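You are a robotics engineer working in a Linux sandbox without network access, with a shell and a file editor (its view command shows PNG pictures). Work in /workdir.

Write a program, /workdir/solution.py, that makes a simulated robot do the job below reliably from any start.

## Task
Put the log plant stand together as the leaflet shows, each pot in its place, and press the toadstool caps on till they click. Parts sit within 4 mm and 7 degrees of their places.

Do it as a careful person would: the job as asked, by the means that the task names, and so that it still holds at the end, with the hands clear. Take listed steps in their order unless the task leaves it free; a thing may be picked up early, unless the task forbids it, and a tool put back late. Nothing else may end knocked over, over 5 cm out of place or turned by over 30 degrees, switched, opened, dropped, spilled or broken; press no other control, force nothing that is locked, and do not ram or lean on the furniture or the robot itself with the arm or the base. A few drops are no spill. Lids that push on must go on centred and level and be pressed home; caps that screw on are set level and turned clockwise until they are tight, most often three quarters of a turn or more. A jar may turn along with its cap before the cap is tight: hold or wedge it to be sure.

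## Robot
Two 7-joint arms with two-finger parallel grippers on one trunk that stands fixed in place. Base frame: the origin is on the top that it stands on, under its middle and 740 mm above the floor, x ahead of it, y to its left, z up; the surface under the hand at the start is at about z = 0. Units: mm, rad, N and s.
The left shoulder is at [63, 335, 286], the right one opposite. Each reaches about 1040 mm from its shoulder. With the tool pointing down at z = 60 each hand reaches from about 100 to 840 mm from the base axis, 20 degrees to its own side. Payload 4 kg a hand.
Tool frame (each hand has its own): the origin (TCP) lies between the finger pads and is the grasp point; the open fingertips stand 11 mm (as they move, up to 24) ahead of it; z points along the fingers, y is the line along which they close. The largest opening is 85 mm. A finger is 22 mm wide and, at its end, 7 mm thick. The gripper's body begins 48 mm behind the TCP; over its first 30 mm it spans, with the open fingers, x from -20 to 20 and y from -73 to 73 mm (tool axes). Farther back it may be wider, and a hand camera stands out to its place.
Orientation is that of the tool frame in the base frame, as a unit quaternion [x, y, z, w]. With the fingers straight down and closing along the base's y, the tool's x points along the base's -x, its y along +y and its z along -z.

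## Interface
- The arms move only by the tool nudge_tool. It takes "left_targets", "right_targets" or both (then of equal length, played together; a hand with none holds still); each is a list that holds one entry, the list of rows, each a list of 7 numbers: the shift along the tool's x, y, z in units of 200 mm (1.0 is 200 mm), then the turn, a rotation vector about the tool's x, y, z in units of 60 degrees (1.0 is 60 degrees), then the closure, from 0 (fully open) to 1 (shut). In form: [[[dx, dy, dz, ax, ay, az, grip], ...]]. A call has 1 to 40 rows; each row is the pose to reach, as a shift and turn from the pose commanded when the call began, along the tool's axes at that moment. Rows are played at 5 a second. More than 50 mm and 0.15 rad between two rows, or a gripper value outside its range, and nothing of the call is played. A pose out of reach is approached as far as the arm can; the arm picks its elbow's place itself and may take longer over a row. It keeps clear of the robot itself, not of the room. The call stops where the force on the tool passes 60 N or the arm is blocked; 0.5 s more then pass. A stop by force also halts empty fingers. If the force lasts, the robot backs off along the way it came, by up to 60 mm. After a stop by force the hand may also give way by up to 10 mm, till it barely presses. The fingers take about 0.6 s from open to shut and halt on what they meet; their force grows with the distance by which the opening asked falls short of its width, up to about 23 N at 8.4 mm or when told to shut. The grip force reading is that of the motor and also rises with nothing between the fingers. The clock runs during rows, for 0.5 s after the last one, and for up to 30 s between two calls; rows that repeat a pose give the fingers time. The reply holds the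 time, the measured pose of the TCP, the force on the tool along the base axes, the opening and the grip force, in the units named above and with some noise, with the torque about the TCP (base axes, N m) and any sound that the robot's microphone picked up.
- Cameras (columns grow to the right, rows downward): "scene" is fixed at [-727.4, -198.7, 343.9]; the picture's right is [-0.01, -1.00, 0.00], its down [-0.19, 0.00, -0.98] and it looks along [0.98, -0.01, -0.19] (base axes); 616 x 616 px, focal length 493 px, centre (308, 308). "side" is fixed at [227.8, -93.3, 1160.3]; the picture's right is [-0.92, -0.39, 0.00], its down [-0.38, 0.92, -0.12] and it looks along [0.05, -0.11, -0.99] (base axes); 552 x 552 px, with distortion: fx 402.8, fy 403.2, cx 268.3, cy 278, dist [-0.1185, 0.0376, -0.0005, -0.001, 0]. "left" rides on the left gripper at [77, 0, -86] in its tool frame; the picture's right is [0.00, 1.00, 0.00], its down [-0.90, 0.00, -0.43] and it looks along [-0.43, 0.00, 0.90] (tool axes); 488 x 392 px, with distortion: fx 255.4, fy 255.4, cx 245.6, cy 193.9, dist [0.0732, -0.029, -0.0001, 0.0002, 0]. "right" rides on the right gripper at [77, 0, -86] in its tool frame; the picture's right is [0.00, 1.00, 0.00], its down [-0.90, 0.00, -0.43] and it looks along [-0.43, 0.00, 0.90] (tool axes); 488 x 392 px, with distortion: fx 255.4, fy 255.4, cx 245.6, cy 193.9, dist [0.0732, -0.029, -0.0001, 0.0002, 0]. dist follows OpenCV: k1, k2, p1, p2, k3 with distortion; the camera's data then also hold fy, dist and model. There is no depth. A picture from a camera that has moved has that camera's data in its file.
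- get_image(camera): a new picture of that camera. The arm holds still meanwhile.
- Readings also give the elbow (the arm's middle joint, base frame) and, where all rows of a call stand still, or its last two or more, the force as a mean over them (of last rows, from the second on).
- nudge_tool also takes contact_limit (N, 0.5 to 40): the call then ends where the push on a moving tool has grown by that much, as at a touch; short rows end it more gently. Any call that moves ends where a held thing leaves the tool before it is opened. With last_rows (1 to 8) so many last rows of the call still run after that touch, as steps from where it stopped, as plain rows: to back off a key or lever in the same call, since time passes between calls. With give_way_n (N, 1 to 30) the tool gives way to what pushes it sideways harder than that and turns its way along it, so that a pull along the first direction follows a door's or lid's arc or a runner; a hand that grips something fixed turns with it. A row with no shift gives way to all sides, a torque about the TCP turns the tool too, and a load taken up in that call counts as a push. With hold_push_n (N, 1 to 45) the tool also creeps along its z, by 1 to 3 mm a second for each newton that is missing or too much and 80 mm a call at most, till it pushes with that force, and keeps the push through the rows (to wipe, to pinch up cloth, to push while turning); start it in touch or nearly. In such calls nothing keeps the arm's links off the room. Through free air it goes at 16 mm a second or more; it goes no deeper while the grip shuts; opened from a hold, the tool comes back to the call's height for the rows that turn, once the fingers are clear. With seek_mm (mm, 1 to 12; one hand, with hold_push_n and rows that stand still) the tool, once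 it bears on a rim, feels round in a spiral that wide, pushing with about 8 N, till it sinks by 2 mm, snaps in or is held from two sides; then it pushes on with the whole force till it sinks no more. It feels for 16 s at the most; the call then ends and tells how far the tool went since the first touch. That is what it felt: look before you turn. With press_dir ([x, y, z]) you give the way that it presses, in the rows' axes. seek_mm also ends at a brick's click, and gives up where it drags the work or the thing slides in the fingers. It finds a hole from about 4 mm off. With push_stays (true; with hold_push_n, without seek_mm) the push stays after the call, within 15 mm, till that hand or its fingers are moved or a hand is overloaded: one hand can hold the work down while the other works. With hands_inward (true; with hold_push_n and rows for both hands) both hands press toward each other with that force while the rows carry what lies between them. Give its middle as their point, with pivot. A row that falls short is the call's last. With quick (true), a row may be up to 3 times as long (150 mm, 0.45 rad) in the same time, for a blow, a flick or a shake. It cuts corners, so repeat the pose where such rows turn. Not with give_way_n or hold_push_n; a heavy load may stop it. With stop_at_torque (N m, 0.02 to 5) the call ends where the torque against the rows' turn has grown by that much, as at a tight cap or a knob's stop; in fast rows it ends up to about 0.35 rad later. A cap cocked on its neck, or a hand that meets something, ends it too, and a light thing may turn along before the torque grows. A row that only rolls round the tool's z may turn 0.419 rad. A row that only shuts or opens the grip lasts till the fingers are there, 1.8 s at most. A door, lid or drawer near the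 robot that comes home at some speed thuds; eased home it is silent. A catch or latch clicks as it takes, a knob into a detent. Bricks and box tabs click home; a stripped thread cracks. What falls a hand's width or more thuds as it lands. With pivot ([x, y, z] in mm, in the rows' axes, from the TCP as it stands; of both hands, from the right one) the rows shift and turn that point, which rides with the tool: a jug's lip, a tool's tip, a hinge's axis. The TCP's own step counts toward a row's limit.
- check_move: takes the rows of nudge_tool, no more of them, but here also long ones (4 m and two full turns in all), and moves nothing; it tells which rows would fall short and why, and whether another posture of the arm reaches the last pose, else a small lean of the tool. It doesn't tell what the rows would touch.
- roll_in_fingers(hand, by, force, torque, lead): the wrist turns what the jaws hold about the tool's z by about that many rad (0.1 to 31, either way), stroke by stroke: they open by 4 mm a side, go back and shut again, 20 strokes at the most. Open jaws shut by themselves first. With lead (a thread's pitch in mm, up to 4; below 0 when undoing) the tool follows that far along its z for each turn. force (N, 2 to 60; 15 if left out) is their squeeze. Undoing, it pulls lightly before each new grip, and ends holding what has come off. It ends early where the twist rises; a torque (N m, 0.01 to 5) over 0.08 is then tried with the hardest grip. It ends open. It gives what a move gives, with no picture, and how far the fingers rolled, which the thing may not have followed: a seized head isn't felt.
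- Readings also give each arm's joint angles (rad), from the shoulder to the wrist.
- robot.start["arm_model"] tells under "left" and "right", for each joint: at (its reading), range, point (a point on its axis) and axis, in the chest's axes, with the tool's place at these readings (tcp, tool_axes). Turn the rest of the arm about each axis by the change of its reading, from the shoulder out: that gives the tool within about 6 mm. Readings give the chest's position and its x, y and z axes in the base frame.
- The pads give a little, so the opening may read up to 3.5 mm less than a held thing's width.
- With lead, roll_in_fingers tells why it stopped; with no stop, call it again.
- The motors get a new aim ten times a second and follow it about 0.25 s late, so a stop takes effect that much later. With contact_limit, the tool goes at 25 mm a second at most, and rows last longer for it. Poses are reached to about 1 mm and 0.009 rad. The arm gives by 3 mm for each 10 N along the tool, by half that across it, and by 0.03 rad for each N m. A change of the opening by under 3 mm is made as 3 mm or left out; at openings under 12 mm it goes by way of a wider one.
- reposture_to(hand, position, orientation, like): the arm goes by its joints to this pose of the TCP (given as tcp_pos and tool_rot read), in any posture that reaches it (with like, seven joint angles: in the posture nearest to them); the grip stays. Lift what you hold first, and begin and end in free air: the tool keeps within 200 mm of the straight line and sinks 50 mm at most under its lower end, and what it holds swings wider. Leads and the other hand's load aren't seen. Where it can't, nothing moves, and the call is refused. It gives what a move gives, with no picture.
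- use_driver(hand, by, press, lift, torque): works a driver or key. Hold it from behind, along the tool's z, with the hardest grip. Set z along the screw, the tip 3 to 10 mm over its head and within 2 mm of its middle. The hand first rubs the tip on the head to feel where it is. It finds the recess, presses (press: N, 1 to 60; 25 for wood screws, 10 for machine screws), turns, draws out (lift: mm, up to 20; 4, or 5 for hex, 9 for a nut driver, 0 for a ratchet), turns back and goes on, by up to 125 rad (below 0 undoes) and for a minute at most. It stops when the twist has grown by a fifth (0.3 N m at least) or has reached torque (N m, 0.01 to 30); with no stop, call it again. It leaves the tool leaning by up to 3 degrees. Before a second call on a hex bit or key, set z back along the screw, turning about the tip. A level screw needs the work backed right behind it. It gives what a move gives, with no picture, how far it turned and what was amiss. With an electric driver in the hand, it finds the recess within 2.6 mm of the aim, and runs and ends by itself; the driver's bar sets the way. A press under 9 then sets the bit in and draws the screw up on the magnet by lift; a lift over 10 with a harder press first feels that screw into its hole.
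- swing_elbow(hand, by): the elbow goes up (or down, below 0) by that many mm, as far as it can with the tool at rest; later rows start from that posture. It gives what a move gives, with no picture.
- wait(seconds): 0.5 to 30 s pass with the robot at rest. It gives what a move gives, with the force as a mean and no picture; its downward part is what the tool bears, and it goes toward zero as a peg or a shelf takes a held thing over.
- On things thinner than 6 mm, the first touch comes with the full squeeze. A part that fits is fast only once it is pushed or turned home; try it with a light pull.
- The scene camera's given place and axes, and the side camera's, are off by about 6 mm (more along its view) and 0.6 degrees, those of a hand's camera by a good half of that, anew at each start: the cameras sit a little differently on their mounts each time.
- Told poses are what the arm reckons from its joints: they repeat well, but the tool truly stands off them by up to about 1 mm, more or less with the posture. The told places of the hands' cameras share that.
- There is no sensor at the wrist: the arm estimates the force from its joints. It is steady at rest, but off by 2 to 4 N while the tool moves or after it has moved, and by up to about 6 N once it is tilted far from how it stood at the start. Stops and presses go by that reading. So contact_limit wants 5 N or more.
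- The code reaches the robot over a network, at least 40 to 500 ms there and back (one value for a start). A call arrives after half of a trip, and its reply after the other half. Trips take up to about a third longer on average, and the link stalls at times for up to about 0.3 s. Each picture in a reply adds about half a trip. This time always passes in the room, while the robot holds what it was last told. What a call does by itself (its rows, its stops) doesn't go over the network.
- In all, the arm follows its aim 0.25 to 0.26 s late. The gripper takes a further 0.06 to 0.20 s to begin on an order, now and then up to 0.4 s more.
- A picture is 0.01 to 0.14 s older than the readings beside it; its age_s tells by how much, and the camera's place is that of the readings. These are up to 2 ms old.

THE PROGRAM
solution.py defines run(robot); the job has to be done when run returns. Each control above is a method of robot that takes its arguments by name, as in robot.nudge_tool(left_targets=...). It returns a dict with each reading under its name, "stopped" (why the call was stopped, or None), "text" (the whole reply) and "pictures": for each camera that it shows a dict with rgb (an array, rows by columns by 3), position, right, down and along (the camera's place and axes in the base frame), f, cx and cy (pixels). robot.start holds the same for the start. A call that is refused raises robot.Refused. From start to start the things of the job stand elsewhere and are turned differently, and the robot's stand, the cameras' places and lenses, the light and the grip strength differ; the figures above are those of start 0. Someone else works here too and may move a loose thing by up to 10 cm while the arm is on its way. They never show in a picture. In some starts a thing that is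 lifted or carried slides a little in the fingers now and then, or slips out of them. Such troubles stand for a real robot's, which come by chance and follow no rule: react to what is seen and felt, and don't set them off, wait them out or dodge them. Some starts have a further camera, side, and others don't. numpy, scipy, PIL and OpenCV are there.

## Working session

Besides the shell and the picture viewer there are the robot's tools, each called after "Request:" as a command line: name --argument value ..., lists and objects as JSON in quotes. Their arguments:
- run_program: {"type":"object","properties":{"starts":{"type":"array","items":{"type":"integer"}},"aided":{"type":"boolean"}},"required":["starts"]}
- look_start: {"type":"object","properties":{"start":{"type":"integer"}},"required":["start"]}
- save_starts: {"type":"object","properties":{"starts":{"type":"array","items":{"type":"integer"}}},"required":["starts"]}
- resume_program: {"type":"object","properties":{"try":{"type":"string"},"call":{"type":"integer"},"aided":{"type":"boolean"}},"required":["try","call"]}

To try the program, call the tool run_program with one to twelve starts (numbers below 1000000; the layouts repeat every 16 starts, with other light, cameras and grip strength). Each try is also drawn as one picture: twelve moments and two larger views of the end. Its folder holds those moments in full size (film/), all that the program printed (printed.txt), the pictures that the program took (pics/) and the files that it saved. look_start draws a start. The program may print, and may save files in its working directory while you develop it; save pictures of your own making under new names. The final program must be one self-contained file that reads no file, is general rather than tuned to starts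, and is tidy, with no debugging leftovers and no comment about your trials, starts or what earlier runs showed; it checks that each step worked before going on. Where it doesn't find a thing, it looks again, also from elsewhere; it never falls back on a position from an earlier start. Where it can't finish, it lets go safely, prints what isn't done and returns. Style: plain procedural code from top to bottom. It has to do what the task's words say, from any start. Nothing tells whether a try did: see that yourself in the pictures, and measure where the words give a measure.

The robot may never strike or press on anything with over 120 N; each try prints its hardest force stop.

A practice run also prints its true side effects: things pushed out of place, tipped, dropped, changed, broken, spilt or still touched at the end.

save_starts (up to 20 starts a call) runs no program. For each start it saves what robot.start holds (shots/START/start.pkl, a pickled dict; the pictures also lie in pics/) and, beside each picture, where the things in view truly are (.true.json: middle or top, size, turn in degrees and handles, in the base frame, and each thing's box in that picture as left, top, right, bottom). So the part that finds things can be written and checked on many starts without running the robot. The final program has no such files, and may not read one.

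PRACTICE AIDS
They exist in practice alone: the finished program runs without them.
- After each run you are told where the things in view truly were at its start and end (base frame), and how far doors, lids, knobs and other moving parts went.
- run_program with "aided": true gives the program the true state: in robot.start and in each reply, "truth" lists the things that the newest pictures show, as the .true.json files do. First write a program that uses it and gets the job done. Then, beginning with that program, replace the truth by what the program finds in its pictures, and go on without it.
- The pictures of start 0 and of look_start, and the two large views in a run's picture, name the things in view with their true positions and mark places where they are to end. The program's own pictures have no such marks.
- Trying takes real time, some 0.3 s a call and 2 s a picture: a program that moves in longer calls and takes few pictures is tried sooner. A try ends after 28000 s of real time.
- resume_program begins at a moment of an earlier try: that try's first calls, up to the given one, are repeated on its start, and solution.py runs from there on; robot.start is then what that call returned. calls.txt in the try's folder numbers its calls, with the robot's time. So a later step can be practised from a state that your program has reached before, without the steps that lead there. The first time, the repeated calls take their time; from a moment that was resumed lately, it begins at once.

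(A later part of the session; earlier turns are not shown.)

```bash
cd /workdir; cat src/p0_head.py src/p1_arm.py src/p2_move.py
```

```text
"""Puts the log plant stand together as its leaflet shows.

The hand cameras find the leaflet, the slab and the loose parts. Each part is then fetched by the hand that
reaches it best, measured in the fingers, felt onto its peg, pressed home and checked. Units: mm, rad, N.
"""
from types import SimpleNamespace

import cv2
import numpy as np
from scipy.interpolate import CubicSpline
from scipy.spatial.transform import Rotation

HANDS = ("left", "right")
LOGS = ("short log", "medium log", "tall log")
UP = np.array([0.0, 0.0, 1.0])
YAWS = np.radians(np.arange(0, 360, 15))
HEIGHTS = np.array([0, 15, 35, 60, 90, 125, 165, 210])
TILTS = np.radians([0, 15, -15, 30, -30, 45, -45, 60, 75])
MOST_TRIES = 14
BODY_MARGIN = 6
TRAVEL_MARGIN = 22
GENTLY = dict(step=5, contact_limit=10)
ANY_WAY = np.diag([4, 4, 4, 0.15, 0.15, 0])[:5]
JOINT_WEIGHTS = np.array([1, 1.2, 0.8, 1, 0.6, 0.7, 0.4])

# In the tool's frame: where the camera sits, and the middle of the view that the fingers leave free.
CAMERA_AT = np.array([77.0, 0.0, -86.0])
FREE_SIGHT = np.array([-0.2, 0.0, 0.98])


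def log_profile(height):
    return [(6.5, 0, "hole"), (18.5, 0, "tan"), (16.7, height + 0.4, "bark"), (6, height + 0.4, "tan"),
            (6, height + 8.3, "tan"), (0, height + 8.3, "tan")]


def pot_profile(colour):
    return [(16, 0, colour), (20, 25, colour), (22, 26, colour), (22, 38, colour), (18.8, 38, colour),
            (18.5, 36.5, "soil"), (11, 37, "soil"), (15, 44, "leaf"), (8, 48, "leaf"), (0, 49, "leaf")]


# The kit. A profile runs from the middle of a part's foot to its top: radius, height and colour up to there.
# width is what the jaws read on the part, grip how high above its foot the fingertips end, and socket how far it
# sinks onto its seat. rests gives the tilts at which it can rest, each with the merit of a fit beyond doubt.
LOG = dict(radius=18.5, width=35, socket=16, rests={0: 1.4, 91: 1.15})
POT = dict(radius=22.5, height=50, width=43.5, grip=22, socket=8, rests={0: 0.9, 78: 0.8})
SHAPES = {
    "stalk": dict(radius=11, height=44, width=21, grip=3, socket=16, rests={0: 0.65, 97: 0.7}, profile=[
        (10.2, 0, "cream"), (11.2, 6, "cream"), (10, 13, "cream"), (8, 24, "cream"), (7.4, 36.4, "cream"),
        (3.5, 36.4, "cream"), (3.5, 43.6, "cream"), (0, 43.6, "cream")]),
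    "cap": dict(radius=19.5, height=20, width=38, grip=1, socket=8, rests={0: 1.2, 90: 1.2, 180: 1}, profile=[
        (3.8, 0, "hole"), (17, 0, "cream"), (19.6, 2.5, "cream"), (19.8, 3.7, "red"), (19, 7.5, "red"), (17, 12, "red"),
        (13.4, 16.3, "red"), (8.6, 19, "red"), (0, 20, "red")]),
    "short log": dict(LOG, height=49, grip=14, profile=log_profile(40)),
    "medium log": dict(LOG, height=84, grip=45, profile=log_profile(75)),
    "tall log": dict(LOG, height=119, grip=80, profile=log_profile(110)),
    "saucer": dict(radius=29.5, height=22, width=57.5, grip=3, socket=9, rests={0: 1.5, 90: 1.3, 180: 1.8}, profile=[
        (6.5, 0, "hole"), (29, 0, "tan"), (28.7, 22.4, "bark"), (20, 22.4, "tan"), (18.5, 14, "tan"), (0, 14, "tan")]),
    "blue pot": dict(POT, profile=pot_profile("blue")),
    "white pot": dict(POT, rests={0: 0.6, 78: 0.55}, profile=pot_profile("white")),
    "orange pot": dict(POT, profile=pot_profile("orange")),
}

# The slab in its own frame: where its pale wood meets the bark (every 10 degrees), its leaf and its pegs.
SLAB_RADII = [111.6, 113.7, 111.7, 105.5, 98.9, 93.9, 90.9, 87.7, 83.9, 82.6, 84.6, 89.2, 94.1, 98.0, 102.4, 107.9,
              113.0, 115.3, 112.5, 107.9, 103.7, 100.0, 95.6, 90.4, 86.2, 84.4, 84.2, 84.0, 83.0, 83.2, 86.2, 88.4,
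              93.6, 98.1, 101.7, 107.1]
SLAB_LEAF = (32, -67)
SLAB_TOP = 27.0
PEGS = {"left": (-86.0, -25.4), "right": (69.9, -43.8), "short": (-4.9, -44.2), "medium": (47.9, 30.6), "tall": (-45.4, 38.1)}

# The leaflet's drawings, by which it is told: middle and half sizes across and up its sloping face, and darkness.
DRAWINGS = [(-150, 196, 46, 25, 1), (-48, 189, 46, 25, 0.5), (51, 186, 46, 25, 0.5), (152, 175, 46, 25, 0.5),
            (146, 212, 9, 26, 1), (-151, 38, 39, 22, 0.55), (-158, 78, 10, 30, 0.7), (-49, 37, 37, 20, 0.5),
            (-55, 78, 9, 30, 0.7), (51, 48, 46, 25, 1), (44, 92, 13, 38, 1.2), (75, 80, 10, 20, 1),
            (152, 70, 44, 34, 1.1), (-70, 292, 130, 12, 0.6)]

# Colours as against the table top: hue in degrees, the range of saturation and that of log brightness.
COLOURS = {
    "tan": (61, 0.25, 0.55, -0.9, 1), "bark": (54, 0.25, 0.55, -3, -0.85), "red": (30, 0.65, 1.8, -3, 1),
    "cream": (70, 0.08, 0.15, -1, 1), "blue": (-115, 0.12, 0.8, -3, 1), "orange": (41, 0.3, 0.78, -3, 1),
    "white": (75, -0.06, 0.05, -1.1, 1), "soil": (95, 0, 0.3, -3, -0.9), "leaf": (145, 0.22, 0.6, -3, 1),
    "moss": (115, 0.3, 0.9, -3, 1), "hole": (70, -0.06, 0.2, -3, -0.35),
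}

# The leaflet's steps in their order: the part, the peg over which it goes, and its foot's height there.
STEPS = [
    ("stalk", "left", 27), ("stalk", "right", 27),
    ("cap", "left", 63), ("cap", "right", 63),
    ("short log", "short", 27), ("medium log", "medium", 27), ("tall log", "tall", 27),
    ("saucer", "short", 67), ("saucer", "medium", 102), ("saucer", "tall", 137),
    ("blue pot", "short", 81), ("white pot", "medium", 116), ("orange pot", "tall", 151),
]


# ---------------------------------------------------------------- geometry

def unit(v):
    return v / np.maximum(np.linalg.norm(v, axis=-1, keepdims=True), 1e-9)


def about_z(angle):
    return Rotation.from_rotvec(np.multiply.outer(angle, UP)).as_matrix()


def tool_down(yaw, tilt=0.0):
    """The tool's axes, fingers down, turned by yaw and leant by tilt about the line of closing."""
    lean = Rotation.from_rotvec(np.multiply.outer(tilt, [0.0, 1.0, 0.0])).as_matrix()
    return about_z(yaw) @ np.diag([-1.0, 1.0, -1.0]) @ lean


def on_table(pose, xy, z=0.0):
    """Points given in the frame of a thing that stands at pose (x, y, yaw), in the base frame."""
    xy = np.asarray(xy, float)
    c, s = np.cos(pose[2]), np.sin(pose[2])
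    x, y = pose[0] + c * xy[..., 0] - s * xy[..., 1], pose[1] + s * xy[..., 0] + c * xy[..., 1]
    return np.stack([x, y, np.broadcast_to(z, x.shape)], -1)


def in_frame(pose, points):
    return (points - [pose[0], pose[1], 0.0]) @ about_z(pose[2])


def tip_ahead(gap):
    """How far the fingertips stand ahead of the TCP at this opening."""
    return min(24.0, 11 + np.sqrt(57.15 ** 2 - (gap / 2 - 5) ** 2) - 43.1)


# ---------------------------------------------------------------- the arms' kinematics

def make_arm(start, hand):
    model = start["arm_model"][hand]
    origin, chest = np.array(start["chest position"]), np.array(start["chest axes"]).T
    axes = unit(np.array(model["axis"]) @ chest.T)
    cross = np.array([np.cross(np.eye(3), a) for a in axes])
    arm = SimpleNamespace(
        hand=hand, at=np.array(model["at"]), low=np.array(model["range"])[:, 0], high=np.array(model["range"])[:, 1],
        points=np.array(model["point"]) @ chest.T + origin, axes=axes, cross=cross, cross2=cross @ cross,
        tcp=chest @ model["tcp"] + origin, tool=Rotation.from_matrix(chest @ np.array(model["tool_axes"]).T).as_matrix(),
        closure=0.0, held=None, errand=None, clear_z=0.0, bumps=[], mount=np.zeros(6), white=np.full(3, 160.0))
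    tcp, tool, points, axes = (a[0] for a in forward(arm, np.zeros(7)))
    arm.signs = np.sign([axes[j, 1 if j % 2 else 2] for j in range(7)])
    arm.stretched = tool
    arm.shoulder = np.array([*points[0, :2], points[1, 2]])
    arm.lengths = np.diff([points[1, 2], points[3, 2], points[5, 2], tcp[2]])
    return arm


def forward(arm, q):
    """For each row of joint angles: the TCP, the tool's axes, and a point on each joint and its axis."""
    turn = np.atleast_2d(q) - arm.at
    n = len(turn)
    rot, shift = np.tile(np.eye(3), (n, 1, 1)), np.zeros((n, 3))
    points, axes = np.empty((n, 7, 3)), np.empty((n, 7, 3))
    for j in range(7):
        points[:, j], axes[:, j] = rot @ arm.points[j] + shift, rot @ arm.axes[j]
        angle = turn[:, j, None, None]
        rot = rot @ (np.eye(3) + np.sin(angle) * arm.cross[j] + (1 - np.cos(angle)) * arm.cross2[j])
        shift = points[:, j] - rot @ arm.points[j]
    return rot @ arm.tcp + shift, rot @ arm.tool, points, axes


def follow(arm, q, position, tool, rounds=4):
    """The joint angles with which the arm gets from q to a pose nearby, and whether it gets there."""
    q = np.array(np.atleast_2d(q), float)
    for _ in range(rounds):
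        tcp, rot, points, axes = forward(arm, q)
        miss = np.hstack([(position - tcp) / 300, Rotation.from_matrix(tool @ rot.transpose(0, 2, 1)).as_rotvec()])
        jac = np.concatenate([np.cross(axes, tcp[:, None] - points) / 300, axes], 2)
        step = (jac @ np.linalg.solve(jac.transpose(0, 2, 1) @ jac + 1e-4 * np.eye(6), miss[..., None]))[..., 0]
        q += step / np.maximum(1, np.abs(step).max(1, keepdims=True) / 0.4)
    return q, np.linalg.norm(miss, axis=1) < 0.003


def joint_room(arm, q):
    return np.minimum(q - arm.low, arm.high - q).min(-1)


def bearing(arm, q):
    """How straight down the tool points and how straight up the elbow stands, as cosines."""
    _, tool, points, _ = forward(arm, q)
    line = points[:, 5] - points[:, 1]
    return -tool[:, 2, 2], np.sum(unit(np.cross(line, points[:, 3] - points[:, 1])) * unit(np.cross(line, UP)), 1)


def postures(arm, positions, tools, swivels=np.radians([0, -20, 20, -40, 40, -62, 62])):
    """Postures for these poses, with the elbow swung to several places; gives them and their poses' numbers."""
    upper, fore, hand = arm.lengths
    which = np.repeat(np.arange(len(positions)), len(swivels))
    swivel = np.tile(swivels, len(positions))[:, None]
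    line = positions[which] - hand * tools[which, :, 2] - arm.shoulder
    span = np.linalg.norm(line, axis=1, keepdims=True)
    near = (span[:, 0] > 235) & (span[:, 0] < upper + fore - 8)
    which, swivel, line, span = which[near], swivel[near], unit(line[near]), span[near]
    if not len(which):
        return np.zeros((0, 7)), which
    above = unit(UP - line * line[:, 2:])
    along = (upper ** 2 - fore ** 2 + span ** 2) / (2 * span)
    elbow = along * line + np.sqrt(upper ** 2 - along ** 2) * (np.cos(swivel) * above + np.sin(swivel) * np.cross(line, above))
    z, onward = unit(elbow), unit(line * span - elbow)
    bend = arm.signs[3] * np.arccos(np.sum(z * onward, 1))
    y = arm.signs[3] * unit(np.cross(z, onward))
    upper_axes = np.stack([np.cross(y, z), y, z], -1)
    fore_axes = upper_axes @ Rotation.from_rotvec(np.outer(bend, [0, 1, 0])).as_matrix()
    wrist_axes = fore_axes.transpose(0, 2, 1) @ tools[which] @ arm.stretched.T
    q = np.column_stack([zyz_angles(upper_axes), bend, zyz_angles(wrist_axes)])
    for j in (0, 4):
        twin = q.copy()
        twin[:, j:j + 3] = twin[:, j:j + 3] * [1, -1, 1] + [np.pi, 0, np.pi]
        q, which = np.vstack([q, twin]), np.tile(which, 2)
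    q, reached = follow(arm, q * arm.signs, positions[which], tools[which], 5)
    q = (q + np.pi) % (2 * np.pi) - np.pi
    good = reached & (joint_room(arm, q) > 0.06)
    return q[good], which[good]


def zyz_angles(rot):
    return np.column_stack([np.arctan2(rot[:, 1, 2], rot[:, 0, 2]), np.arccos(np.clip(rot[:, 2, 2], -1, 1)),
                            np.arctan2(rot[:, 2, 1], -rot[:, 2, 0])])


# ---------------------------------------------------------------- clearances

def hand_balls(gap, held=None):
    """Balls (x, y, z, radius, in the tool's frame) that fill the hand and what it holds."""
    tip, y = tip_ahead(gap), gap / 2
    side = [(x, y + 3.5, tip - back, 4) for x in (-7, 0, 7) for back in (4, 12)]
    side += [(x, y + 7, tip - back, 7) for x in (-5, 5) for back in (22, 34)]
    for x in (-5, 5):
        side += [(x, y + 17, tip - 52, 16), (x, y / 2 + 36, tip / 2 - 69, 16), (x, 46 + y / 4, -86, 16)]
    side += [(0, 14, -71, 23), (58, 28, -152, 21)]
    balls = side + [(x, -y, z, r) for x, y, z, r in side]
    balls += [(0, 0, -105, 42), (0, 0, -137, 42), (0, 0, -175, 45), (0, 0, -215, 45),
              (85, 0, -97, 21), (52, 0, -108, 13), (62, 0, -152, 21)]
    return np.array(balls + ([] if held is None else part_balls(held)), float)


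def part_balls(part):
    shape = SHAPES[part.kind]
    size = min(shape["radius"], shape["height"] / 2)
    layer = [np.zeros(3)] if size == shape["radius"] else circle(part.axis, shape["radius"] - size, 8)
    heights = np.linspace(size, shape["height"] - size, int(shape["height"] / size) - 1)
    return [(*(part.foot + z * part.axis + out), size) for z in heights for out in layer]


def circle(axis, radius, count):
    a = unit(np.cross(axis, [1.0, 0.0, 0.0] if abs(axis[0]) < 0.7 else [0.0, 1.0, 0.0]))
    angles = np.arange(count)[:, None] * 2 * np.pi / count
    return radius * (np.cos(angles) * a + np.sin(angles) * np.cross(axis, a))


def link_balls(points):
    """Centres and radii of the balls that fill an arm from its shoulder to its wrist."""
    shoulder, elbow, wrist, flange = points[:, 1], points[:, 3], points[:, 5], points[:, 6]
    centres = [shoulder + t * (elbow - shoulder) for t in np.linspace(0, 1, 8)]
    centres += [elbow + t * (wrist - elbow) for t in np.linspace(0, 1, 7)[1:]] + [wrist + 0.3 * (flange - wrist)]
    return np.stack(centres, 1), np.array([72, 66, 56, 52, 52, 56, 66, 72, 66, 54, 48, 48, 58, 64, 56.0])


def to_cylinder(points, foot, axis, radius, height):
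    offset = points - foot
    along = offset @ axis
    out = np.sqrt(np.maximum(np.sum(offset * offset, -1) - along ** 2, 0)) - radius
    over = np.maximum(along - height, -along)
    return np.hypot(np.maximum(out, 0), np.maximum(over, 0)) + np.minimum(np.maximum(out, over), 0)


def to_box(points, low, high):
    out = np.maximum(np.array(low) - points, points - np.array(high))
    return np.linalg.norm(np.maximum(out, 0), axis=-1) + np.minimum(out.max(-1), 0)


def to_mast(points):
    return np.minimum.reduce([
        to_cylinder(points, np.zeros(3), UP, 50, 88), to_box(points, (-90, -28, 88), (74, 28, 105)),
        to_cylinder(points, np.array([-90.0, 0, 88]), UP, 39, 30),
        to_cylinder(points, np.array([-5.0, 0, 95]), unit(np.array([-0.25, 0, 1])), 19, 800),
        to_box(points, (-270, -70, 810), (-110, 70, 970))])


def to_leaflet(job, points):
    x, y, z = np.moveaxis(in_frame(job.leaflet, points), -1, 0)
    return np.hypot(np.maximum(np.abs(x) - 211, 0), np.maximum(np.maximum(0.5 * z - 0.866 * (y + 101), z - 267), -1e-9))


def to_slab(job, points):
    x, y, z = np.moveaxis(in_frame(job.slab, points), -1, 0)
    out = (np.hypot(x / 121, y / 92) - 1) * 92
    return np.hypot(np.maximum(out, 0), np.maximum(z - SLAB_TOP, 0)) + np.minimum(np.maximum(out, z - SLAB_TOP), 0)


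def to_room(job, points):
    """How far these points are from the walls, the cupboard, the far end of the bench, the leaflet and the mast."""
    x, y, z = np.moveaxis(in_frame(job.wall, points), -1, 0)
    return np.minimum.reduce([-y - job.wall_doubt * (np.abs(x) + 250), 740 - x, y + 1250, 1050 - z, np.maximum(230 - x, y + 890),
< truncated lines 295-298 >
...ef to_part(points, part):
    return to_cylinder(points, part.foot, part.axis, SHAPES[part.kind]["radius"], SHAPES[part.kind]["height"])


def to_work(job, points, but=()):
    """How far these points are from the slab, its pegs and the parts."""
    gap = np.full(points.shape[:-1], 200.0)
    low = points[..., 2] < 340
    near = points[low]
    gaps = [gap[low]] + [to_part(near, part) for part in job.parts if not any(part is b for b in but)]
    if job.slab is not None:
        gaps += [to_cylinder(near, on_table(job.slab, peg, SLAB_TOP), UP, 6, 15) for peg in PEGS.values()]
        if not any(job.slab is b for b in but):
            gaps.append(to_slab(job, near))
    gap[low] = np.minimum.reduce(gaps)
    return gap


def to_robot(job, points):
    return np.minimum.reduce([to_cylinder(points, arm.shoulder * [1, 1, 0], UP, 52, 290) for arm in job.arms.values()])


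def from_bench_edge(job, points):
    return in_frame(job.wall, points)[..., 1] + 800


def hand_clearance(job, positions, tools, balls, floor, but=()):
    """The least distance between the hand and its surroundings, down to the floor's height, at each of these poses."""
    centres = positions[:, None] + balls[:, :3] @ tools.transpose(0, 2, 1)
    fixed = np.minimum(to_robot(job, centres), to_room(job, centres)) - np.clip(balls[:, 3] - 4, 0, BODY_MARGIN)
    return (np.minimum.reduce([to_work(job, centres, but), fixed, centres[..., 2] - floor]) - balls[:, 3]).min(1)


def arm_balls(arm, q, balls):
    """Centres and radii of the links' balls, followed by those of the hand's larger balls."""
    tcp, tool, points, _ = forward(arm, q)
    links, radii = link_balls(points)
    big = balls[balls[:, 3] > 9]
    return np.concatenate([links, tcp[:, None] + big[:, :3] @ tool.transpose(0, 2, 1)], 1), np.append(radii, big[:, 3])


def other_arm(job, arm):
    return job.arms[HANDS[arm.hand == "left"]]


def arms_apart(arm, q, balls, other):
    return ball_gap(*arm_balls(arm, q, balls), *arm_balls(other, other.q, hand_balls(other.gap, other.held)))


def arm_clearance(job, arm, q, balls, alone=False):
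    """The least distance of the arm's links from the room, and of arm and hand from the rest of the robot.

    With alone, the other arm counts only up to its shoulder, as it can make way."""
    centres, radii = arm_balls(arm, q, balls)
    links = centres[:, 2:15]
    room = np.minimum.reduce([to_room(job, links), to_work(job, links), links[..., 2] - job.floor + 35])
    room = (room - radii[2:15]).min(1) - 12
    own = ball_gap(centres[:, 13:], radii[13:], centres[:, :4], radii[:4]) - BODY_MARGIN
    other = other_arm(job, arm)
    if alone:
        across = ball_gap(centres, radii, other.shoulder + [[[0, 0, 0], [0, 0, 120], [0, 0, 240]]], np.array([85, 85, 70]))
    else:
        across = arms_apart(arm, q, balls, other)
    return np.minimum.reduce([room, own, across - 20])


def ball_gap(centres, radii, others, other_radii):
    square = np.sum(centres ** 2, -1)[..., None] + np.sum(others ** 2, -1)[:, None] - 2 * centres @ others.transpose(0, 2, 1)
    return (np.sqrt(np.maximum(square, 0)) - radii[:, None] - other_radii).min((1, 2))


def clearance(job, arm, q, balls, alone=False):
    tcp, tool, _, _ = forward(arm, q)
    return np.minimum(hand_clearance(job, tcp, tool, balls, job.floor), arm_clearance(job, arm, q, balls, alone))


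# ---------------------------------------------------------------- moving

class Setback(Exception):
    """A step did not go as planned; the text says how."""


def take_readings(job, reply):
    for hand, arm in job.arms.items():
        arm.q = np.array(reply[hand + "_joint angles"])
        arm.position = np.array(reply[hand + "_tcp_pos"])
        arm.rot = Rotation.from_quat(reply[hand + "_tool_rot"]).as_matrix()
        arm.force = np.array(reply[hand + "_ft_force"])
        arm.gap = reply[hand + "_finger_gap"]
    return listen(job, reply)


def listen(job, reply):
    job.clicks += any(line.startswith("heard") and "snap" in line for line in reply["text"].splitlines())
    return reply


def rows_to(arm, position, tool, closure, step=40.0):
    shift = arm.aim_rot.T @ (position - arm.aim)
    turn = Rotation.from_matrix(arm.aim_rot.T @ tool).as_rotvec()
    count = int(min(40, np.ceil(max(1, np.linalg.norm(shift) / step, np.linalg.norm(turn) / 0.12))))
    return [[*map(float, np.append(shift / 200, turn / np.radians(60)) * k / count), closure] for k in range(1, count + 1)]


def slide(job, arm, position=None, tool=None, closure=None, step=40.0, dwell=0, **options):
    """Moves the tool in a straight line. With options the robot may end it elsewhere."""
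    position = arm.aim if position is None else position
    tool = arm.aim_rot if tool is None else tool
    arm.closure = arm.closure if closure is None else float(closure)
    rows = rows_to(arm, position, tool, arm.closure, step)
    rows += [rows[-1]] * min(dwell, 40 - len(rows))
    reply = take_readings(job, job.robot.nudge_tool(**{arm.hand + "_targets": [rows]}, **options))
    ended_elsewhere = reply["stopped"] or "out of reach" in reply["text"] or "hold_push_n" in options
    arm.aim, arm.aim_rot = (arm.position, arm.rot) if ended_elsewhere else (position, tool)
    return reply


def move(job, arm, position, tool=None, leeway=4, **options):
    """A straight move that has to arrive, with whatever the hand holds."""
    reply = slide(job, arm, position, tool, **options)
    if has_lost(arm) or "left the tool" in reply["text"] or np.linalg.norm(arm.position - position) > leeway:
        raise Setback(reply["stopped"] or "the %s hand did not get where it was sent" % arm.hand)


def rise(job, arm):
    move(job, arm, np.append(arm.aim[:2], max(arm.clear_z, arm.aim[2])), leeway=10)


def has_lost(arm):
    return arm.held is not None and arm.gap < SHAPES[arm.held.kind]["width"] / 3


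def closure_for(gap):
    return float(np.clip(1 - gap / 85, 0, 1))


def between(a, b, step):
    return a + np.linspace(0, 1, 3 + int(np.abs(b - a).sum() / step))[:, None] * (b - a)


def get_on(free, a, b):
    """The last free posture on each of the straight ways from a to b, and whether that is the way's end."""
    a, b = np.broadcast_arrays(np.atleast_2d(a), b)
    count = np.ceil(np.abs(b - a).sum(1) / 0.06) + 1
    done, going = np.zeros(len(a)), np.arange(len(a))
    while len(going):
        shares = np.minimum((done[going, None] + np.arange(1, 13)) / count[going, None], 1)
        q = a[going, None] + shares[..., None] * (b - a)[going, None]
        steps = np.cumprod(free(q.reshape(-1, 7)).reshape(-1, 12), 1).sum(1)
        done[going] += steps
        going = going[(steps == 12) & (done[going] < count[going])]
    return a + np.minimum(done / count, 1)[:, None] * (b - a), done >= count


def find_path(job, arm, goal, alone=False):
    """Postures from the present one to the goal, between which the arm can go straight by its joints.

    Routes are grown from both ends till they meet: first upward, then ever farther afield and less upright.
    The elbow stays up, as the robot takes other postures than those asked for where it is not.
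    A part is carried over the bench."""
    balls = hand_balls(arm.gap, arm.held)
    ends = np.array([arm.q, goal])
    tcp, tool, _, _ = forward(arm, ends)
    end_gaps = np.minimum(clearance(job, arm, ends, balls, alone), TRAVEL_MARGIN)
    if end_gaps[1] < -3:
        return None
    least_down, least_up = np.minimum([0.72, 0.4], np.min(bearing(arm, ends), 1) - 0.05)
    least_in = min(130, from_bench_edge(job, tcp).min() - 25)

    def free(q):
        from_ends = np.abs(q[:, None] - ends).max(-1)
        needed = np.minimum((end_gaps - 3 + 40 * from_ends).min(1), TRAVEL_MARGIN)
        down, up = bearing(arm, q)
        untried = np.all([joint_distance(q, bump) > 0.4 * joint_distance(arm.q, bump).clip(0, 2) for bump in arm.bumps], 0)
        over_bench = arm.held is None or from_bench_edge(job, forward(arm, q)[0]) > least_in
        return (clearance(job, arm, q, balls, alone) >= needed) & (down >= least_down) & (up >= least_up) & untried & over_bench

    if get_on(free, *ends)[1][0]:
        return [goal]
    trees = [[[end]] for end in ends]
    for turn in range(70):
        side = turn % 2
        own, others = (np.array([route[-1] for route in tree]) for tree in (trees[side], trees[1 - side]))
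        if turn < 2:
            aims = follow(arm, own[[0] * 4], tcp[side] + np.outer([40, 80, 130, 190], UP), tool[side], 6)[0]
        else:
            a, b = (heads[job.random.integers(len(heads), size=12)] for heads in (own, others))
            aims = job.random.normal(a + job.random.random((12, 1)) * (b - a), min(0.08 * turn, 1))
            least_down, least_in = least_down - 0.15 * (turn > 5), least_in - 10 * (turn > 40)
        aims = np.clip(aims, arm.low + 0.08, arm.high - 0.08)
        starts = joint_distance(aims[:, None], own).argmin(1)
        grown, arrived = get_on(free, own[starts], aims)
        grown = np.where(arrived[:, None], grown, 0.7 * grown + 0.3 * own[starts])
        meets = joint_distance(grown[:, None], others).argmin(1)
        answers, met = get_on(free, others[meets], grown)
        routes = [trees[side][i] + [q] + trees[1 - side][k][::-1] for i, q, k in zip(starts[met], grown[met], meets[met])]
        if routes:
            route = min(routes, key=lambda route: joint_distance(np.array(route[1:]), route[:-1]).sum())
            return shortened(free, shortened(free, route[::1 if side else -1])[::-1])[1:]
        trees[side] += [trees[side][i] + [q] for i, q in zip(starts, grown) if joint_distance(q, own[i]) > 0.03]
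        trees[1 - side] += [trees[1 - side][k] + [q] for k, q in zip(meets, answers) if joint_distance(q, others[k]) > 0.1]
    return None


def shortened(free, route):
    """The route with its corners cut."""
    stops = np.vstack([np.linspace(a, b, 4)[1:] for a, b in zip(route, route[1:])])
    short, ahead = [route[0]], 0
    while ahead < len(stops):
        ahead += 1 + np.flatnonzero(get_on(free, short[-1], stops[ahead:])[1]).max(initial=0)
        short.append(stops[ahead - 1])
    return short


def travel(job, arm, goal, then=()):
    """Takes the arm to a posture, if there is a way. The other arm makes way for that and for the postures that follow."""
    for _ in range(3):
        path = find_path(job, arm, goal, alone=True)
        if path is None:
            break
        way = np.vstack([between(a, b, 0.5) for a, b in zip([arm.q] + path, path)] + list(then))
        make_way(job, arm, way)
        gaps = arms_apart(arm, way, hand_balls(arm.gap, arm.held), other_arm(job, arm))
        if gaps.min() < 55:
            path = find_path(job, arm, goal) if gaps[-1] > 20 else None
        if path is None:
            break
        if run_path(job, arm, path):
            return True
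    return False


def reposture(job, arm, q):
    """Sends the arm to a posture; gives the reply, or None if the robot finds no way there."""
    tcp, tool = (a[0] for a in forward(arm, q)[:2])
    try:
        reply = job.robot.reposture_to(hand=arm.hand, position=tcp.tolist(), like=q.tolist(),
                                       orientation=Rotation.from_matrix(tool).as_quat().tolist())
    except job.robot.Refused:
        return None
    take_readings(job, reply)
    arm.aim, arm.aim_rot = (arm.position, arm.rot) if reply["stopped"] else (tcp, tool)
    return reply


def run_path(job, arm, path):
    """Takes the arm along a path in short legs; tells whether the robot kept to it. From a bump it goes back."""
    arm.clear_z, leg = 0.0, job.random.uniform(0.6, 0.75)
    for a, b in zip([arm.q] + path, path):
        for q in np.linspace(a, b, 2 + int(np.abs(b - a).max() / leg))[1:]:
            before, reply = arm.q, reposture(job, arm, q)
            if reply is None:
                return False
            if has_lost(arm) or "left the tool" in reply["text"]:
                raise Setback("the part left the %s hand" % arm.hand)
            if reply["stopped"]:
                arm.bumps.append(arm.q)
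                reposture(job, arm, before)
                raise Setback(reply["stopped"])
            if np.abs(arm.q - q).max() > 0.6 or np.linalg.norm(np.diff(forward(arm, [arm.q, q])[2][:, 3], axis=0)) > 45:
                return False
    return True


def joint_distance(a, b):
    return np.linalg.norm((a - b) * JOINT_WEIGHTS, axis=-1)


def make_way(job, arm, way):
    """Moves the idle arm aside if it would hamper the other in these postures."""
    idle = other_arm(job, arm)
    busy, radii = arm_balls(arm, way, hand_balls(arm.gap, arm.held))
    balls = hand_balls(idle.gap, idle.held)

    def room_left(q):
        centres = arm_balls(idle, q, balls)
        return np.min([ball_gap(*centres, one[None], radii) for one in busy], 0)

    now = room_left(idle.q)[0]
    if now > 65:
        return
    side, yaw, reach = (a.ravel() for a in np.meshgrid(np.radians(np.arange(0, 360, 20)), YAWS[::6], [260, 380]))
    positions = idle.shoulder * [1, 1, 0] + np.column_stack([reach * np.cos(side), reach * np.sin(side), 0 * side + 380])
    q = postures(idle, positions, tool_down(side + yaw), np.radians([0, -30, 30]))[0]
    q = q[np.argsort(joint_distance(q, idle.q))][:900]
    q = q[(clearance(job, idle, q, balls) > TRAVEL_MARGIN) & (joint_room(idle, q) > 0.25)]
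    gaps = room_left(q)
    cost = joint_distance(q, idle.q) - np.minimum(gaps, 160) / 50 + np.maximum(70 - gaps, 0) / 4
    cost += 5 * (idle.held is not None) * (from_bench_edge(job, forward(idle, q)[0]) < 150)
    for i in np.argsort(cost)[:12:3]:
        path = find_path(job, idle, q[i]) if gaps[i] > now + 5 else None
        if path is not None and run_path(job, idle, path):
            break


def bring_camera(job, arms, spot, tools, height):
    """Brings a hand's camera to the handiest of these views: of a spot, from a height, with the tool so turned."""
    sights = tools @ FREE_SIGHT
    eyes = spot + sights * ((height - spot[2]) / sights[:, 2])[:, None]
    shares = np.linspace(0.1, 0.9, 12)[:, None]
    lines = spot + shares[..., None] * (eyes - spot)
    in_view = np.all(np.minimum(to_room(job, lines), to_robot(job, lines)) > 40 * shares, 0)
    eyes, tools = eyes[in_view], tools[in_view]
    options = []
    for arm in arms:
        q, _ = postures(arm, eyes - tools @ CAMERA_AT, tools)
        q = q[np.argsort(joint_distance(q, arm.q))][:400]
        if len(q):
            gaps = clearance(job, arm, q, hand_balls(arm.gap, arm.held), alone=True)
            cost = joint_distance(q, arm.q) + 3 * np.maximum(0.3 - joint_room(arm, q), 0) - np.minimum(gaps, 40) / 40
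            options += [(cost[i] + 5 * (arm.held is not None), arm, q[i]) for i in np.flatnonzero(gaps > 15)]
    for _, arm, goal in sorted(options, key=lambda option: option[0])[:12:4]:
        if travel(job, arm, goal):
            return arm
    return None
```

```bash
cd /workdir; cat src/p3a_view.py src/p3b_model.py src/p3d_parts.py
```

```text
# ---------------------------------------------------------------- pictures

def make_view(picture):
    view = SimpleNamespace(
        rgb=picture["rgb"], told_eye=np.array(picture["position"], float),
        told_axes=np.column_stack([picture["right"], picture["down"], picture["along"]]),
        focal=np.array([picture["f"], picture.get("fy") or picture["f"]]), centre=np.array([picture["cx"], picture["cy"]]),
        dist=np.zeros(5) if picture.get("dist") is None else np.array(picture["dist"]))
    return remount(view, np.zeros(6))


def look(job, camera):
    view = make_view(listen(job, job.robot.get_image(camera=camera))["pictures"][camera])
    view.hand = camera if camera in HANDS else None
    if view.hand:
        arm = job.arms[camera]
        view.told_eye = arm.position + arm.rot @ CAMERA_AT
        develop(remount(view, arm.mount), arm.white)
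    mask_robot(job, view)
    return view


def remount(view, mount):
    """Corrects the camera's told place by a shift and a turn along its own axes."""
    view.eye = view.told_eye + view.told_axes @ mount[:3]
    view.axes = view.told_axes @ Rotation.from_rotvec(mount[3:]).as_matrix()
    return view


def project(view, points):
    """The pixels that show these points; points behind the camera land outside the picture."""
    seen = (points - view.eye) @ view.axes
    depth = np.maximum(seen[..., 2], np.hypot(seen[..., 0], seen[..., 1]) / 1.5 + 1e-6)
    x, y = seen[..., 0] / depth, seen[..., 1] / depth
    k1, k2, p1, p2, k3 = view.dist
    r2 = x * x + y * y
    gain = 1 + r2 * (k1 + r2 * (k2 + r2 * k3))
    return np.stack([x * gain + 2 * p1 * x * y + p2 * (r2 + 2 * x * x),
                     y * gain + 2 * p2 * x * y + p1 * (r2 + 2 * y * y)], -1) * view.focal + view.centre


def pick(image, pixels):
    """The image's values between its pixels; zero outside of it."""
    flat = pixels.reshape(-1, 2).astype(np.float32)
    padded = np.vstack([flat, np.zeros((-len(flat) % 256 or 256, 2), np.float32)]).reshape(-1, 256, 2)
    values = cv2.remap(image, padded, None, cv2.INTER_LINEAR)
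    return values.reshape(-1, *image.shape[2:])[:len(flat)].reshape(pixels.shape[:-1] + image.shape[2:])


def blurred(image, width):
    return cv2.GaussianBlur(np.float32(image), (0, 0), width)


def table_colour(views):
    """The colour that the table top has in this camera: the commonest light, nearly grey one."""
    rgb = np.vstack([blurred(view.rgb, 1.5)[::4, ::4].reshape(-1, 3) for view in views])
    chroma = chroma_of(rgb) / (rgb.mean(1, keepdims=True) + 8)
    light = (rgb.mean(1) > 0.6 * np.percentile(rgb.mean(1), 90)) & (np.abs(chroma - [0.05, 0.1]).max(1) < 0.17)
    middle = np.median(chroma[light], 0)
    return np.median(rgb[light & (np.abs(chroma - middle).max(1) < 0.06)], 0)


def chroma_of(rgb):
    return np.stack([rgb[..., 0] - rgb[..., 1], (rgb[..., 0] + rgb[..., 1]) / 2 - rgb[..., 2]], -1)


def develop(view, white):
    """Adds maps to a view: how well each pixel fits each colour, its edges, and its woody warmth."""
    rgb = blurred(view.rgb, 0.8) / np.float32(white)
    light, chroma = rgb.mean(-1) + 0.06, chroma_of(rgb)
    red, yellow = np.moveaxis(chroma / light[..., None], -1, 0)
    level = np.log(light)
    bleaching = 0.085 * np.clip(level, -0.7, 0.5)
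    view.colours = np.empty((len(COLOURS), *light.shape), np.uint8)
    for i, (name, (hue, least, most, darkest, brightest)) in enumerate(COLOURS.items()):
        c, s = np.float32(np.cos(np.radians(hue))), np.float32(np.sin(np.radians(hue)))
        along, across = red * c + yellow * s + (most < 0.2) * bleaching, yellow * c - red * s
        nearest = np.clip(along, least, most)
        spread = 0.012 + 0.005 / light + (0.25 if name in ("leaf", "moss", "soil") else 0.08) * np.abs(nearest)
        off = (np.hypot(along - nearest, across) / spread) ** 2 + ((level - np.clip(level, darkest, brightest)) / 0.4) ** 2
        view.colours[i] = (120 if name == "white" else 200) * np.exp(-off / 2) + 0.5
    layers = np.dstack([light, 2.5 * chroma])
    local = blurred(light, 3)[..., None] * 8
    gx, gy = cv2.Sobel(layers, -1, 1, 0) / local, cv2.Sobel(layers, -1, 0, 1) / local
    tensor = np.dstack([(gx * gx).sum(-1), (gx * gy).sum(-1), (gy * gy).sum(-1)])
    view.edges = tensor / (blurred(np.sqrt(tensor[..., 0] + tensor[..., 2]), 4)[..., None] + 0.03) ** 2
    view.warmth = rgb[..., 0] - rgb[..., 2]
    return view


def vote(fits):
    """Values of a colour map as votes for that colour, from -1 to 1."""
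    return np.float32(fits) / 100 - 1


def blot(view, mask, points):
    """Clears the mask where the body that these points span shows."""
    if ((points - view.eye) @ view.axes[:, 2]).max() > 5:
        cv2.fillConvexPoly(mask, cv2.convexHull(np.int32(np.round(project(view, points)))), 0)


def blot_balls(view, mask, centres, radii):
    for centre, radius in zip(centres, radii):
        span = np.linalg.norm(centre - view.eye)
        sight = (centre - view.eye) / span
        if span > radius + 5 and sight @ view.axes[:, 2] > 0.62 - radius / span:
            blot(view, mask, centre + circle(sight, radius * span / np.sqrt(span ** 2 - radius ** 2), 12))


def hull_of(part, margin=0.0):
    shape = SHAPES[part.kind]
    rim = part.foot + circle(part.axis, shape["radius"] + margin, 14)
    return np.vstack([rim, rim + shape["height"] * part.axis])


def mask_robot(job, view):
    """Notes which pixels are free of the arms, of what they hold and of the mast."""
    view.free = np.ones(view.rgb.shape[:2], np.float32)
    for arm in job.arms.values():
        balls = hand_balls(arm.gap, arm.held)
        centres, radii = link_balls(forward(arm, arm.q)[2])
        blot_balls(view, view.free, centres[0], radii - 4)
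        blot_balls(view, view.free, arm.shoulder * [1, 1, 0] + np.arange(30, 290, 40)[:, None] * UP, [50] * 7)
        blot_balls(view, view.free, arm.position + balls[:, :3] @ arm.rot.T, balls[:, 3] + 3)
    blot(view, view.free, np.vstack([50 * ring(14), 50 * ring(14) + 72 * UP]))
    blot(view, view.free, np.mgrid[-128:76:15j, -29:29:7j, 90:106:2j].reshape(3, -1).T)
    rise = np.arange(0, 760, 20)[:, None]
    blot_balls(view, view.free, [-5, 0, 95] + rise * [-0.25, 0, 1], [22] * len(rise))


def mask_of(job, view, behind=None):
    """The pixels that are free of the robot, the leaflet and the known parts; or only of those in front of a part."""
    mask = view.free.copy()
    face = [(x, y, z) for x in np.linspace(-218, 218, 9) for y, z in ((-106, 0), (-28, 136), (52, 272), (100, 0))]
    if behind is None:
        blot(view, mask, on_table(job.leaflet, np.array(face)[:, :2], np.array(face)[:, 2]))
    for part in job.parts:
        if behind is None or hides(part, middle_of(behind), view.eye):
            blot(view, mask, hull_of(part, 1.0))
    return mask


def hides(part, point, eye):
    return np.linalg.norm(middle_of(part) - eye) < np.linalg.norm(point - eye) and to_part(point, part) > 0


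# ---------------------------------------------------------------- how the parts look

def make_model(profile):
    """Points on a part's faces and rims, its profile's slopes, and a mask of its inside by radius and height."""
    corners = np.array([(0, 0)] + [corner[:2] for corner in profile], float)
    runs = np.diff(corners, axis=0)
    normals = unit(runs[:, ::-1] * [1, -1])
    faces, rims, slopes = [], [], []
    for i, (_, _, colour) in enumerate(profile):
        length = np.linalg.norm(runs[i])
        count = int(np.ceil(length / 2.5))
        crisp = colour not in ("soil", "leaf")
        for r, z in corners[i] + runs[i] * (np.arange(count)[:, None] + 0.5) / count:
            out = ring(max(3, int(r * 1.8)), len(faces))
            area = 2 * np.pi * r * length / count / len(out)
            patches = [(*(r * o + z * UP), *(normals[i, 0] * o + normals[i, 1] * UP), area, list(COLOURS).index(colour)) for o in out]
            faces += patches * (6 if colour == "hole" and r < 0.7 * runs[i, 0] else 1)
            slopes += [(r, z, *normals[i])] * crisp
        r, z = corners[i + 1]
        if r > 0 and crisp:
            sharp = normals[i] @ normals[i + 1] < 0.8 or colour != profile[i + 1][2]
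            rims += [(*(r * o + z * UP), *np.cross(UP, o), *(normals[i, 0] * o + normals[i, 1] * UP),
                      *(normals[i + 1, 0] * o + normals[i + 1, 1] * UP), sharp) for o in ring(int(r * 2.5))]
    solid = cv2.fillPoly(np.zeros((500, 130), np.uint8), [np.int32(corners * 4)], 1)
    solid = cv2.erode(solid, np.ones((5, 5), np.uint8)) * (np.arange(500) > 2)[:, None]
    faces = np.random.default_rng(0).permutation(np.array(faces))
    return SimpleNamespace(faces=faces, rims=np.array(rims), slopes=np.array(slopes), solid=np.float32(solid))


def ring(count, phase=0.0):
    angles = phase + np.arange(count) * 2 * np.pi / count
    return np.column_stack([np.cos(angles), np.sin(angles), 0 * angles])


def frames_of(axes):
    """Rotations whose third columns are these axes."""
    first = unit(np.cross(axes, np.where(np.abs(axes[..., 2:]) > 0.7, [0.0, 1.0, 0.0], UP)))
    return np.stack([first, np.cross(axes, first), axes], -1)


def in_sight(model, points, eye):
    """Which of these points of a part the part itself doesn't hide from the eye; all in the part's frame."""
    way = points[:, None] + unit(eye - points)[:, None] * np.geomspace(1.5, 60, 14)[:, None]
    return pick(model.solid, 4 * np.stack([np.hypot(way[..., 0], way[..., 1]), way[..., 2]], -1)).max(1) < 0.5


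def outlines(model, eye):
    """Points on the edges that a part shows to the eye, and the way that each edge runs; in the part's frame."""
    r, z, out, up = model.slopes.T
    cosine = (out * r - up * (eye[2] - z)) / (out * np.hypot(*eye[:2]) + 1e-9)
    below, above = (np.sum(model.rims[:, k:k + 3] * (eye - model.rims[:, :3]), 1) > 0 for k in (6, 9))
    edges = [model.rims[(below != above) | (below & (model.rims[:, 12] > 0)), :6]]
    for sign in (1, -1):
        angle = np.arctan2(eye[1], eye[0]) + sign * np.arccos(np.clip(cosine, -1, 1))
        points = np.column_stack([r * np.cos(angle), r * np.sin(angle), z])
        normals = np.column_stack([out * np.cos(angle), out * np.sin(angle), up])
        edges.append(np.hstack([points, unit(np.cross(normals, eye - points))])[np.abs(cosine) < 1])
    edges = np.vstack(edges)
    edges = edges[in_sight(model, edges[:, :3], eye)]
    return edges[:, :3], edges[:, 3:]


def middle_of(part):
    return part.foot + part.axis * SHAPES[part.kind]["height"] / 2


def in_the_clear(job, view, mask, points):
    """Which of these points neither the mask nor the slab hides."""
    share = (SLAB_TOP - 5 - points[:, 2:]) / (view.eye[2] - points[:, 2:])
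    behind_slab = (share[:, 0] > 0) & (to_slab(job, points + share * (view.eye - points)) < -1)
    return (pick(mask, project(view, points)) > 0.9) & ~behind_slab


def looks_of(job, part, view, mask):
    """The edges and patches of colour that the view should show of the part, and the share of it in sight."""
    model, frame = job.models[part.kind], frames_of(part.axis)
    eye = (view.eye - part.foot) @ frame
    points, runs = outlines(model, eye)
    points, runs = part.foot + points @ frame.T, runs @ frame.T
    clear = in_the_clear(job, view, mask, points)
    runs = unit(project(view, points + runs) - project(view, points))[clear]
    faces = model.faces[:500]
    areas = faces[:, 6] * np.sum(faces[:, 3:6] * unit(eye - faces[:, :3]), 1)
    shown = np.flatnonzero(areas > 0)[:200]
    shown = shown[in_sight(model, faces[shown, :3], eye)]
    patches = part.foot + faces[shown, :3] @ frame.T
    weights = areas[shown] / areas[shown].sum() * in_the_clear(job, view, mask, patches)
    return SimpleNamespace(view=view, points=np.vstack([points[clear], patches]), runs=runs, weights=weights,
                           colours=faces[shown, 7].astype(int), share=weights.sum(), edge_count=len(points))


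def agreement(looks, middle, moves):
    """How well the picture's edges and colours agree with these looks, after each small shift and turn."""
    view, count = looks.view, len(looks.runs)
    points = looks.points + moves[:, None, :3] + np.cross(moves[:, None, 3:], looks.points - middle)
    pixels = project(view, points)
    xx, xy, yy = np.moveaxis(pick(view.edges, pixels[:, :count]), -1, 0)
    x, y = looks.runs.T
    along = np.maximum(xx * x * x + 2 * xy * x * y + yy * y * y, 0)
    edges = (np.sqrt(np.maximum(xx + yy - along, 0)) - np.sqrt(along)).sum(1) / looks.edge_count
    colours = sum(vote(pick(view.colours[c], pixels[:, count:][:, looks.colours == c])) @ looks.weights[looks.colours == c]
                  for c in np.unique(looks.colours))
    return edges, colours


def fit_part(job, part, views, masks, freedom, rounds=6):
    """The pose near the part's own that best fits the views; freedom's rows are its likely shifts and turns."""
    part = make_part(part.kind, part.foot, part.axis)
    freedom = np.array(freedom, float)
    moved = np.zeros(len(freedom))
    for reach in list(np.geomspace(1.2, 0.15 / np.abs(freedom[:, :3]).max(), rounds)) + [0]:
        looks = [looks_of(job, part, view, mask) for view, mask in zip(views, masks)]
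        looks = [one for one in looks if one.share > 0.25]
        part.seen = sum(one.share for one in looks)
        part.edges = part.colours = 0.0
        if not looks:
            break
        tries = job.random.normal(0, reach, (50 * len(freedom) + 20 if reach else 1, len(freedom)))
        tries[0] = 0
        middle = middle_of(part)
        edges, colours = np.sum([agreement(one, middle, tries @ freedom) for one in looks], 0) / part.seen
        best = np.argmax(edges + colours - 0.02 * np.sum((moved + tries) ** 2, 1))
        moved += tries[best]
        shift, turn = np.split(tries[best] @ freedom, 2)
        part.axis = Rotation.from_rotvec(turn).apply(part.axis)
        part.foot = middle + shift - part.axis * SHAPES[part.kind]["height"] / 2
        part.edges, part.colours = edges[best], colours[best]
    part.merit = part.edges + part.colours
    return part


def on_the_flat(spread):
    return spread * np.eye(6)[:2]


# ---------------------------------------------------------------- finding the parts

def make_part(kind, foot, axis=UP, step=None):
    """A part; step is the number of the leaflet's step that it fills, or None while it is loose."""
    return SimpleNamespace(kind=kind, foot=foot, axis=axis, step=step, clicked=False, presses=0)


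def foot_height(kind, axis):
    """How high the middle of a part's foot is above the surface on which the part rests with this axis."""
    radii, heights = np.array([corner[:2] for corner in SHAPES[kind]["profile"]]).T
    return np.max(radii * np.hypot(*axis[:2]) - heights * axis[2])


def rest_axes(kind, yaw=0.0):
    """The ways in which a part may come to rest."""
    tilts = np.radians(list(SHAPES[kind]["rests"]))
    return np.vstack([np.sin(tilt) * ring(16 if np.sin(tilt) > 0.1 else 1, yaw) + np.cos(tilt) * UP for tilt in tilts])


def sureness(fit):
    """A fit's merit as a share of what puts it beyond doubt."""
    rests = SHAPES[fit.kind]["rests"]
    return fit.merit / rests[min(rests, key=lambda tilt: abs(np.cos(np.radians(tilt)) - fit.axis[2]))]


def floor_at(job, points):
    """The points on the table, or on the slab, that lie under these."""
    under = points * [1, 1, 0]
    return under + SLAB_TOP * (to_slab(job, under + UP) < 0)[..., None] * UP


def colour_votes(job, kind, views, masks, feet, axis):
    """How well the views' colours agree with a part that has its foot at each of these places."""
    faces, frame = job.models[kind].faces[:90], frames_of(axis)
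    colours = faces[:, 7].astype(int)
    votes, seen = np.zeros(len(feet)), np.zeros(len(feet))
    for view, mask in zip(views, masks):
        which = np.flatnonzero(pick(mask, project(view, feet + axis * SHAPES[kind]["height"] / 2)) > 0)
        areas = np.maximum(unit(view.eye - feet[which]) @ frame @ faces[:, 3:6].T, 0) * faces[:, 6]
        pixels = project(view, feet[which, None] + faces[:, :3] @ frame.T)
        weights = areas / areas.sum(1, keepdims=True) * pick(mask, pixels)
        seen[which] += weights.sum(1)
        for c in np.unique(colours):
            votes[which] += np.sum(vote(pick(view.colours[c], pixels[:, colours == c])) * weights[:, colours == c], 1)
    return (votes - 0.3) / (seen + 0.3)


def likely_places(job, kind, views, masks, cells, axes):
    """Parts of this kind, at the places among these cells where the colours speak for one, the likeliest first."""
    faces = job.models[kind].faces
    telling = faces[~np.isin(faces[:, 7], [list(COLOURS).index(name) for name in ("white", "hole", "soil")])]
    key = np.average(telling[:, 2], weights=telling[:, 6])
    hints = [np.dstack([vote(cv2.dilate(view.colours[np.unique(telling[:, 7]).astype(int)].max(0), np.ones((5, 5)))) * mask, mask])
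             for view, mask in zip(views, masks)]
    floors = floor_at(job, cells)
    found, hinted = [], {}
    for axis in axes:
        height = round(foot_height(kind, axis) + key * axis[2], 1)
        if height not in hinted:
            hint, seen = sum(pick(image, project(view, floors + height * UP)) for view, image in zip(views, hints)).T
            hinted[height] = floors[hint > 0.4 - 0.3 * seen] + height * UP
        feet = hinted[height] - key * axis
        votes = colour_votes(job, kind, views, masks, feet, axis)
        found += [(votes[i], make_part(kind, feet[i], axis)) for i in np.argsort(-votes)[:600] if votes[i] > -0.35]
    places = []
    for _, part in sorted(found, key=lambda one: -one[0]):
        if all(np.linalg.norm(middle_of(part) - middle_of(other)) > 1.3 * SHAPES[kind]["radius"] for other in places):
            places.append(part)
    return places


def resting_freedom(part, spread):
    """The shifts and turns that a part's pose may be off by while it rests on something."""
    if abs(part.axis[2]) > 0.99:
        return on_the_flat(spread)
    across, play = unit(np.cross(UP, part.axis)), min(spread, 4)
    return np.vstack([on_the_flat(spread), [0, 0, 0.3 * play, 0, 0, 0], [0, 0, 0, *(0.04 * spread * UP)], [0, 0, 0, *(0.02 * play * across)]])


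def refit(job, part, views, freedom):
    """Fits a part to the three nearest views that show it."""
    middle = middle_of(part)
    views = [view for view in views if pick(view.free, project(view, middle[None]))[0] > 0.9] or views[:1]
    views = sorted(views, key=lambda view: np.linalg.norm(view.eye - middle))[:6]
    masks = [mask_of(job, view, part) for view in views]
    best = np.argsort([pick(mask, project(view, middle[None]))[0] < 0.9 for view, mask in zip(views, masks)], kind="stable")[:3]
    return fit_part(job, part, [views[i] for i in best], [masks[i] for i in best], freedom)


def best_pose(job, part, views):
    """Fits a loose part as it is, and takes another log, or way of resting or leaning, where that is clearly better."""
    part = refit(job, part, views, resting_freedom(part, 4))
    for kind in [kind for kind in LOGS if kind != part.kind and part.kind in LOGS]:
        other = refit(job, make_part(kind, part.foot, part.axis), views, resting_freedom(part, 4))
        part = other if other.edges > part.edges + 0.15 and other.seen > 0.85 * part.seen and other.colours > 0.2 else part
    first = best = part
    height, floor = SHAPES[part.kind]["height"], floor_at(job, middle_of(first))
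    for axis in rest_axes(part.kind, np.arctan2(first.axis[1], first.axis[0])):
        if first.edges < 0.55 or abs(axis @ first.axis) > 0.9:
            other = make_part(part.kind, floor + foot_height(part.kind, axis) * UP - axis * [1, 1, 0] * height / 2, axis)
            other = refit(job, other, views, resting_freedom(other, 7))
            best = other if other.merit > max(best.merit, first.merit + 0.1) else best
    if best.seen > 1.5:
        leaning = refit(job, best, views, ANY_WAY * [1, 1, 1, 2, 2, 0])
        best = leaning if leaning.merit > best.merit + 0.2 and leaning.axis @ best.axis < 0.985 else best
    return best
```

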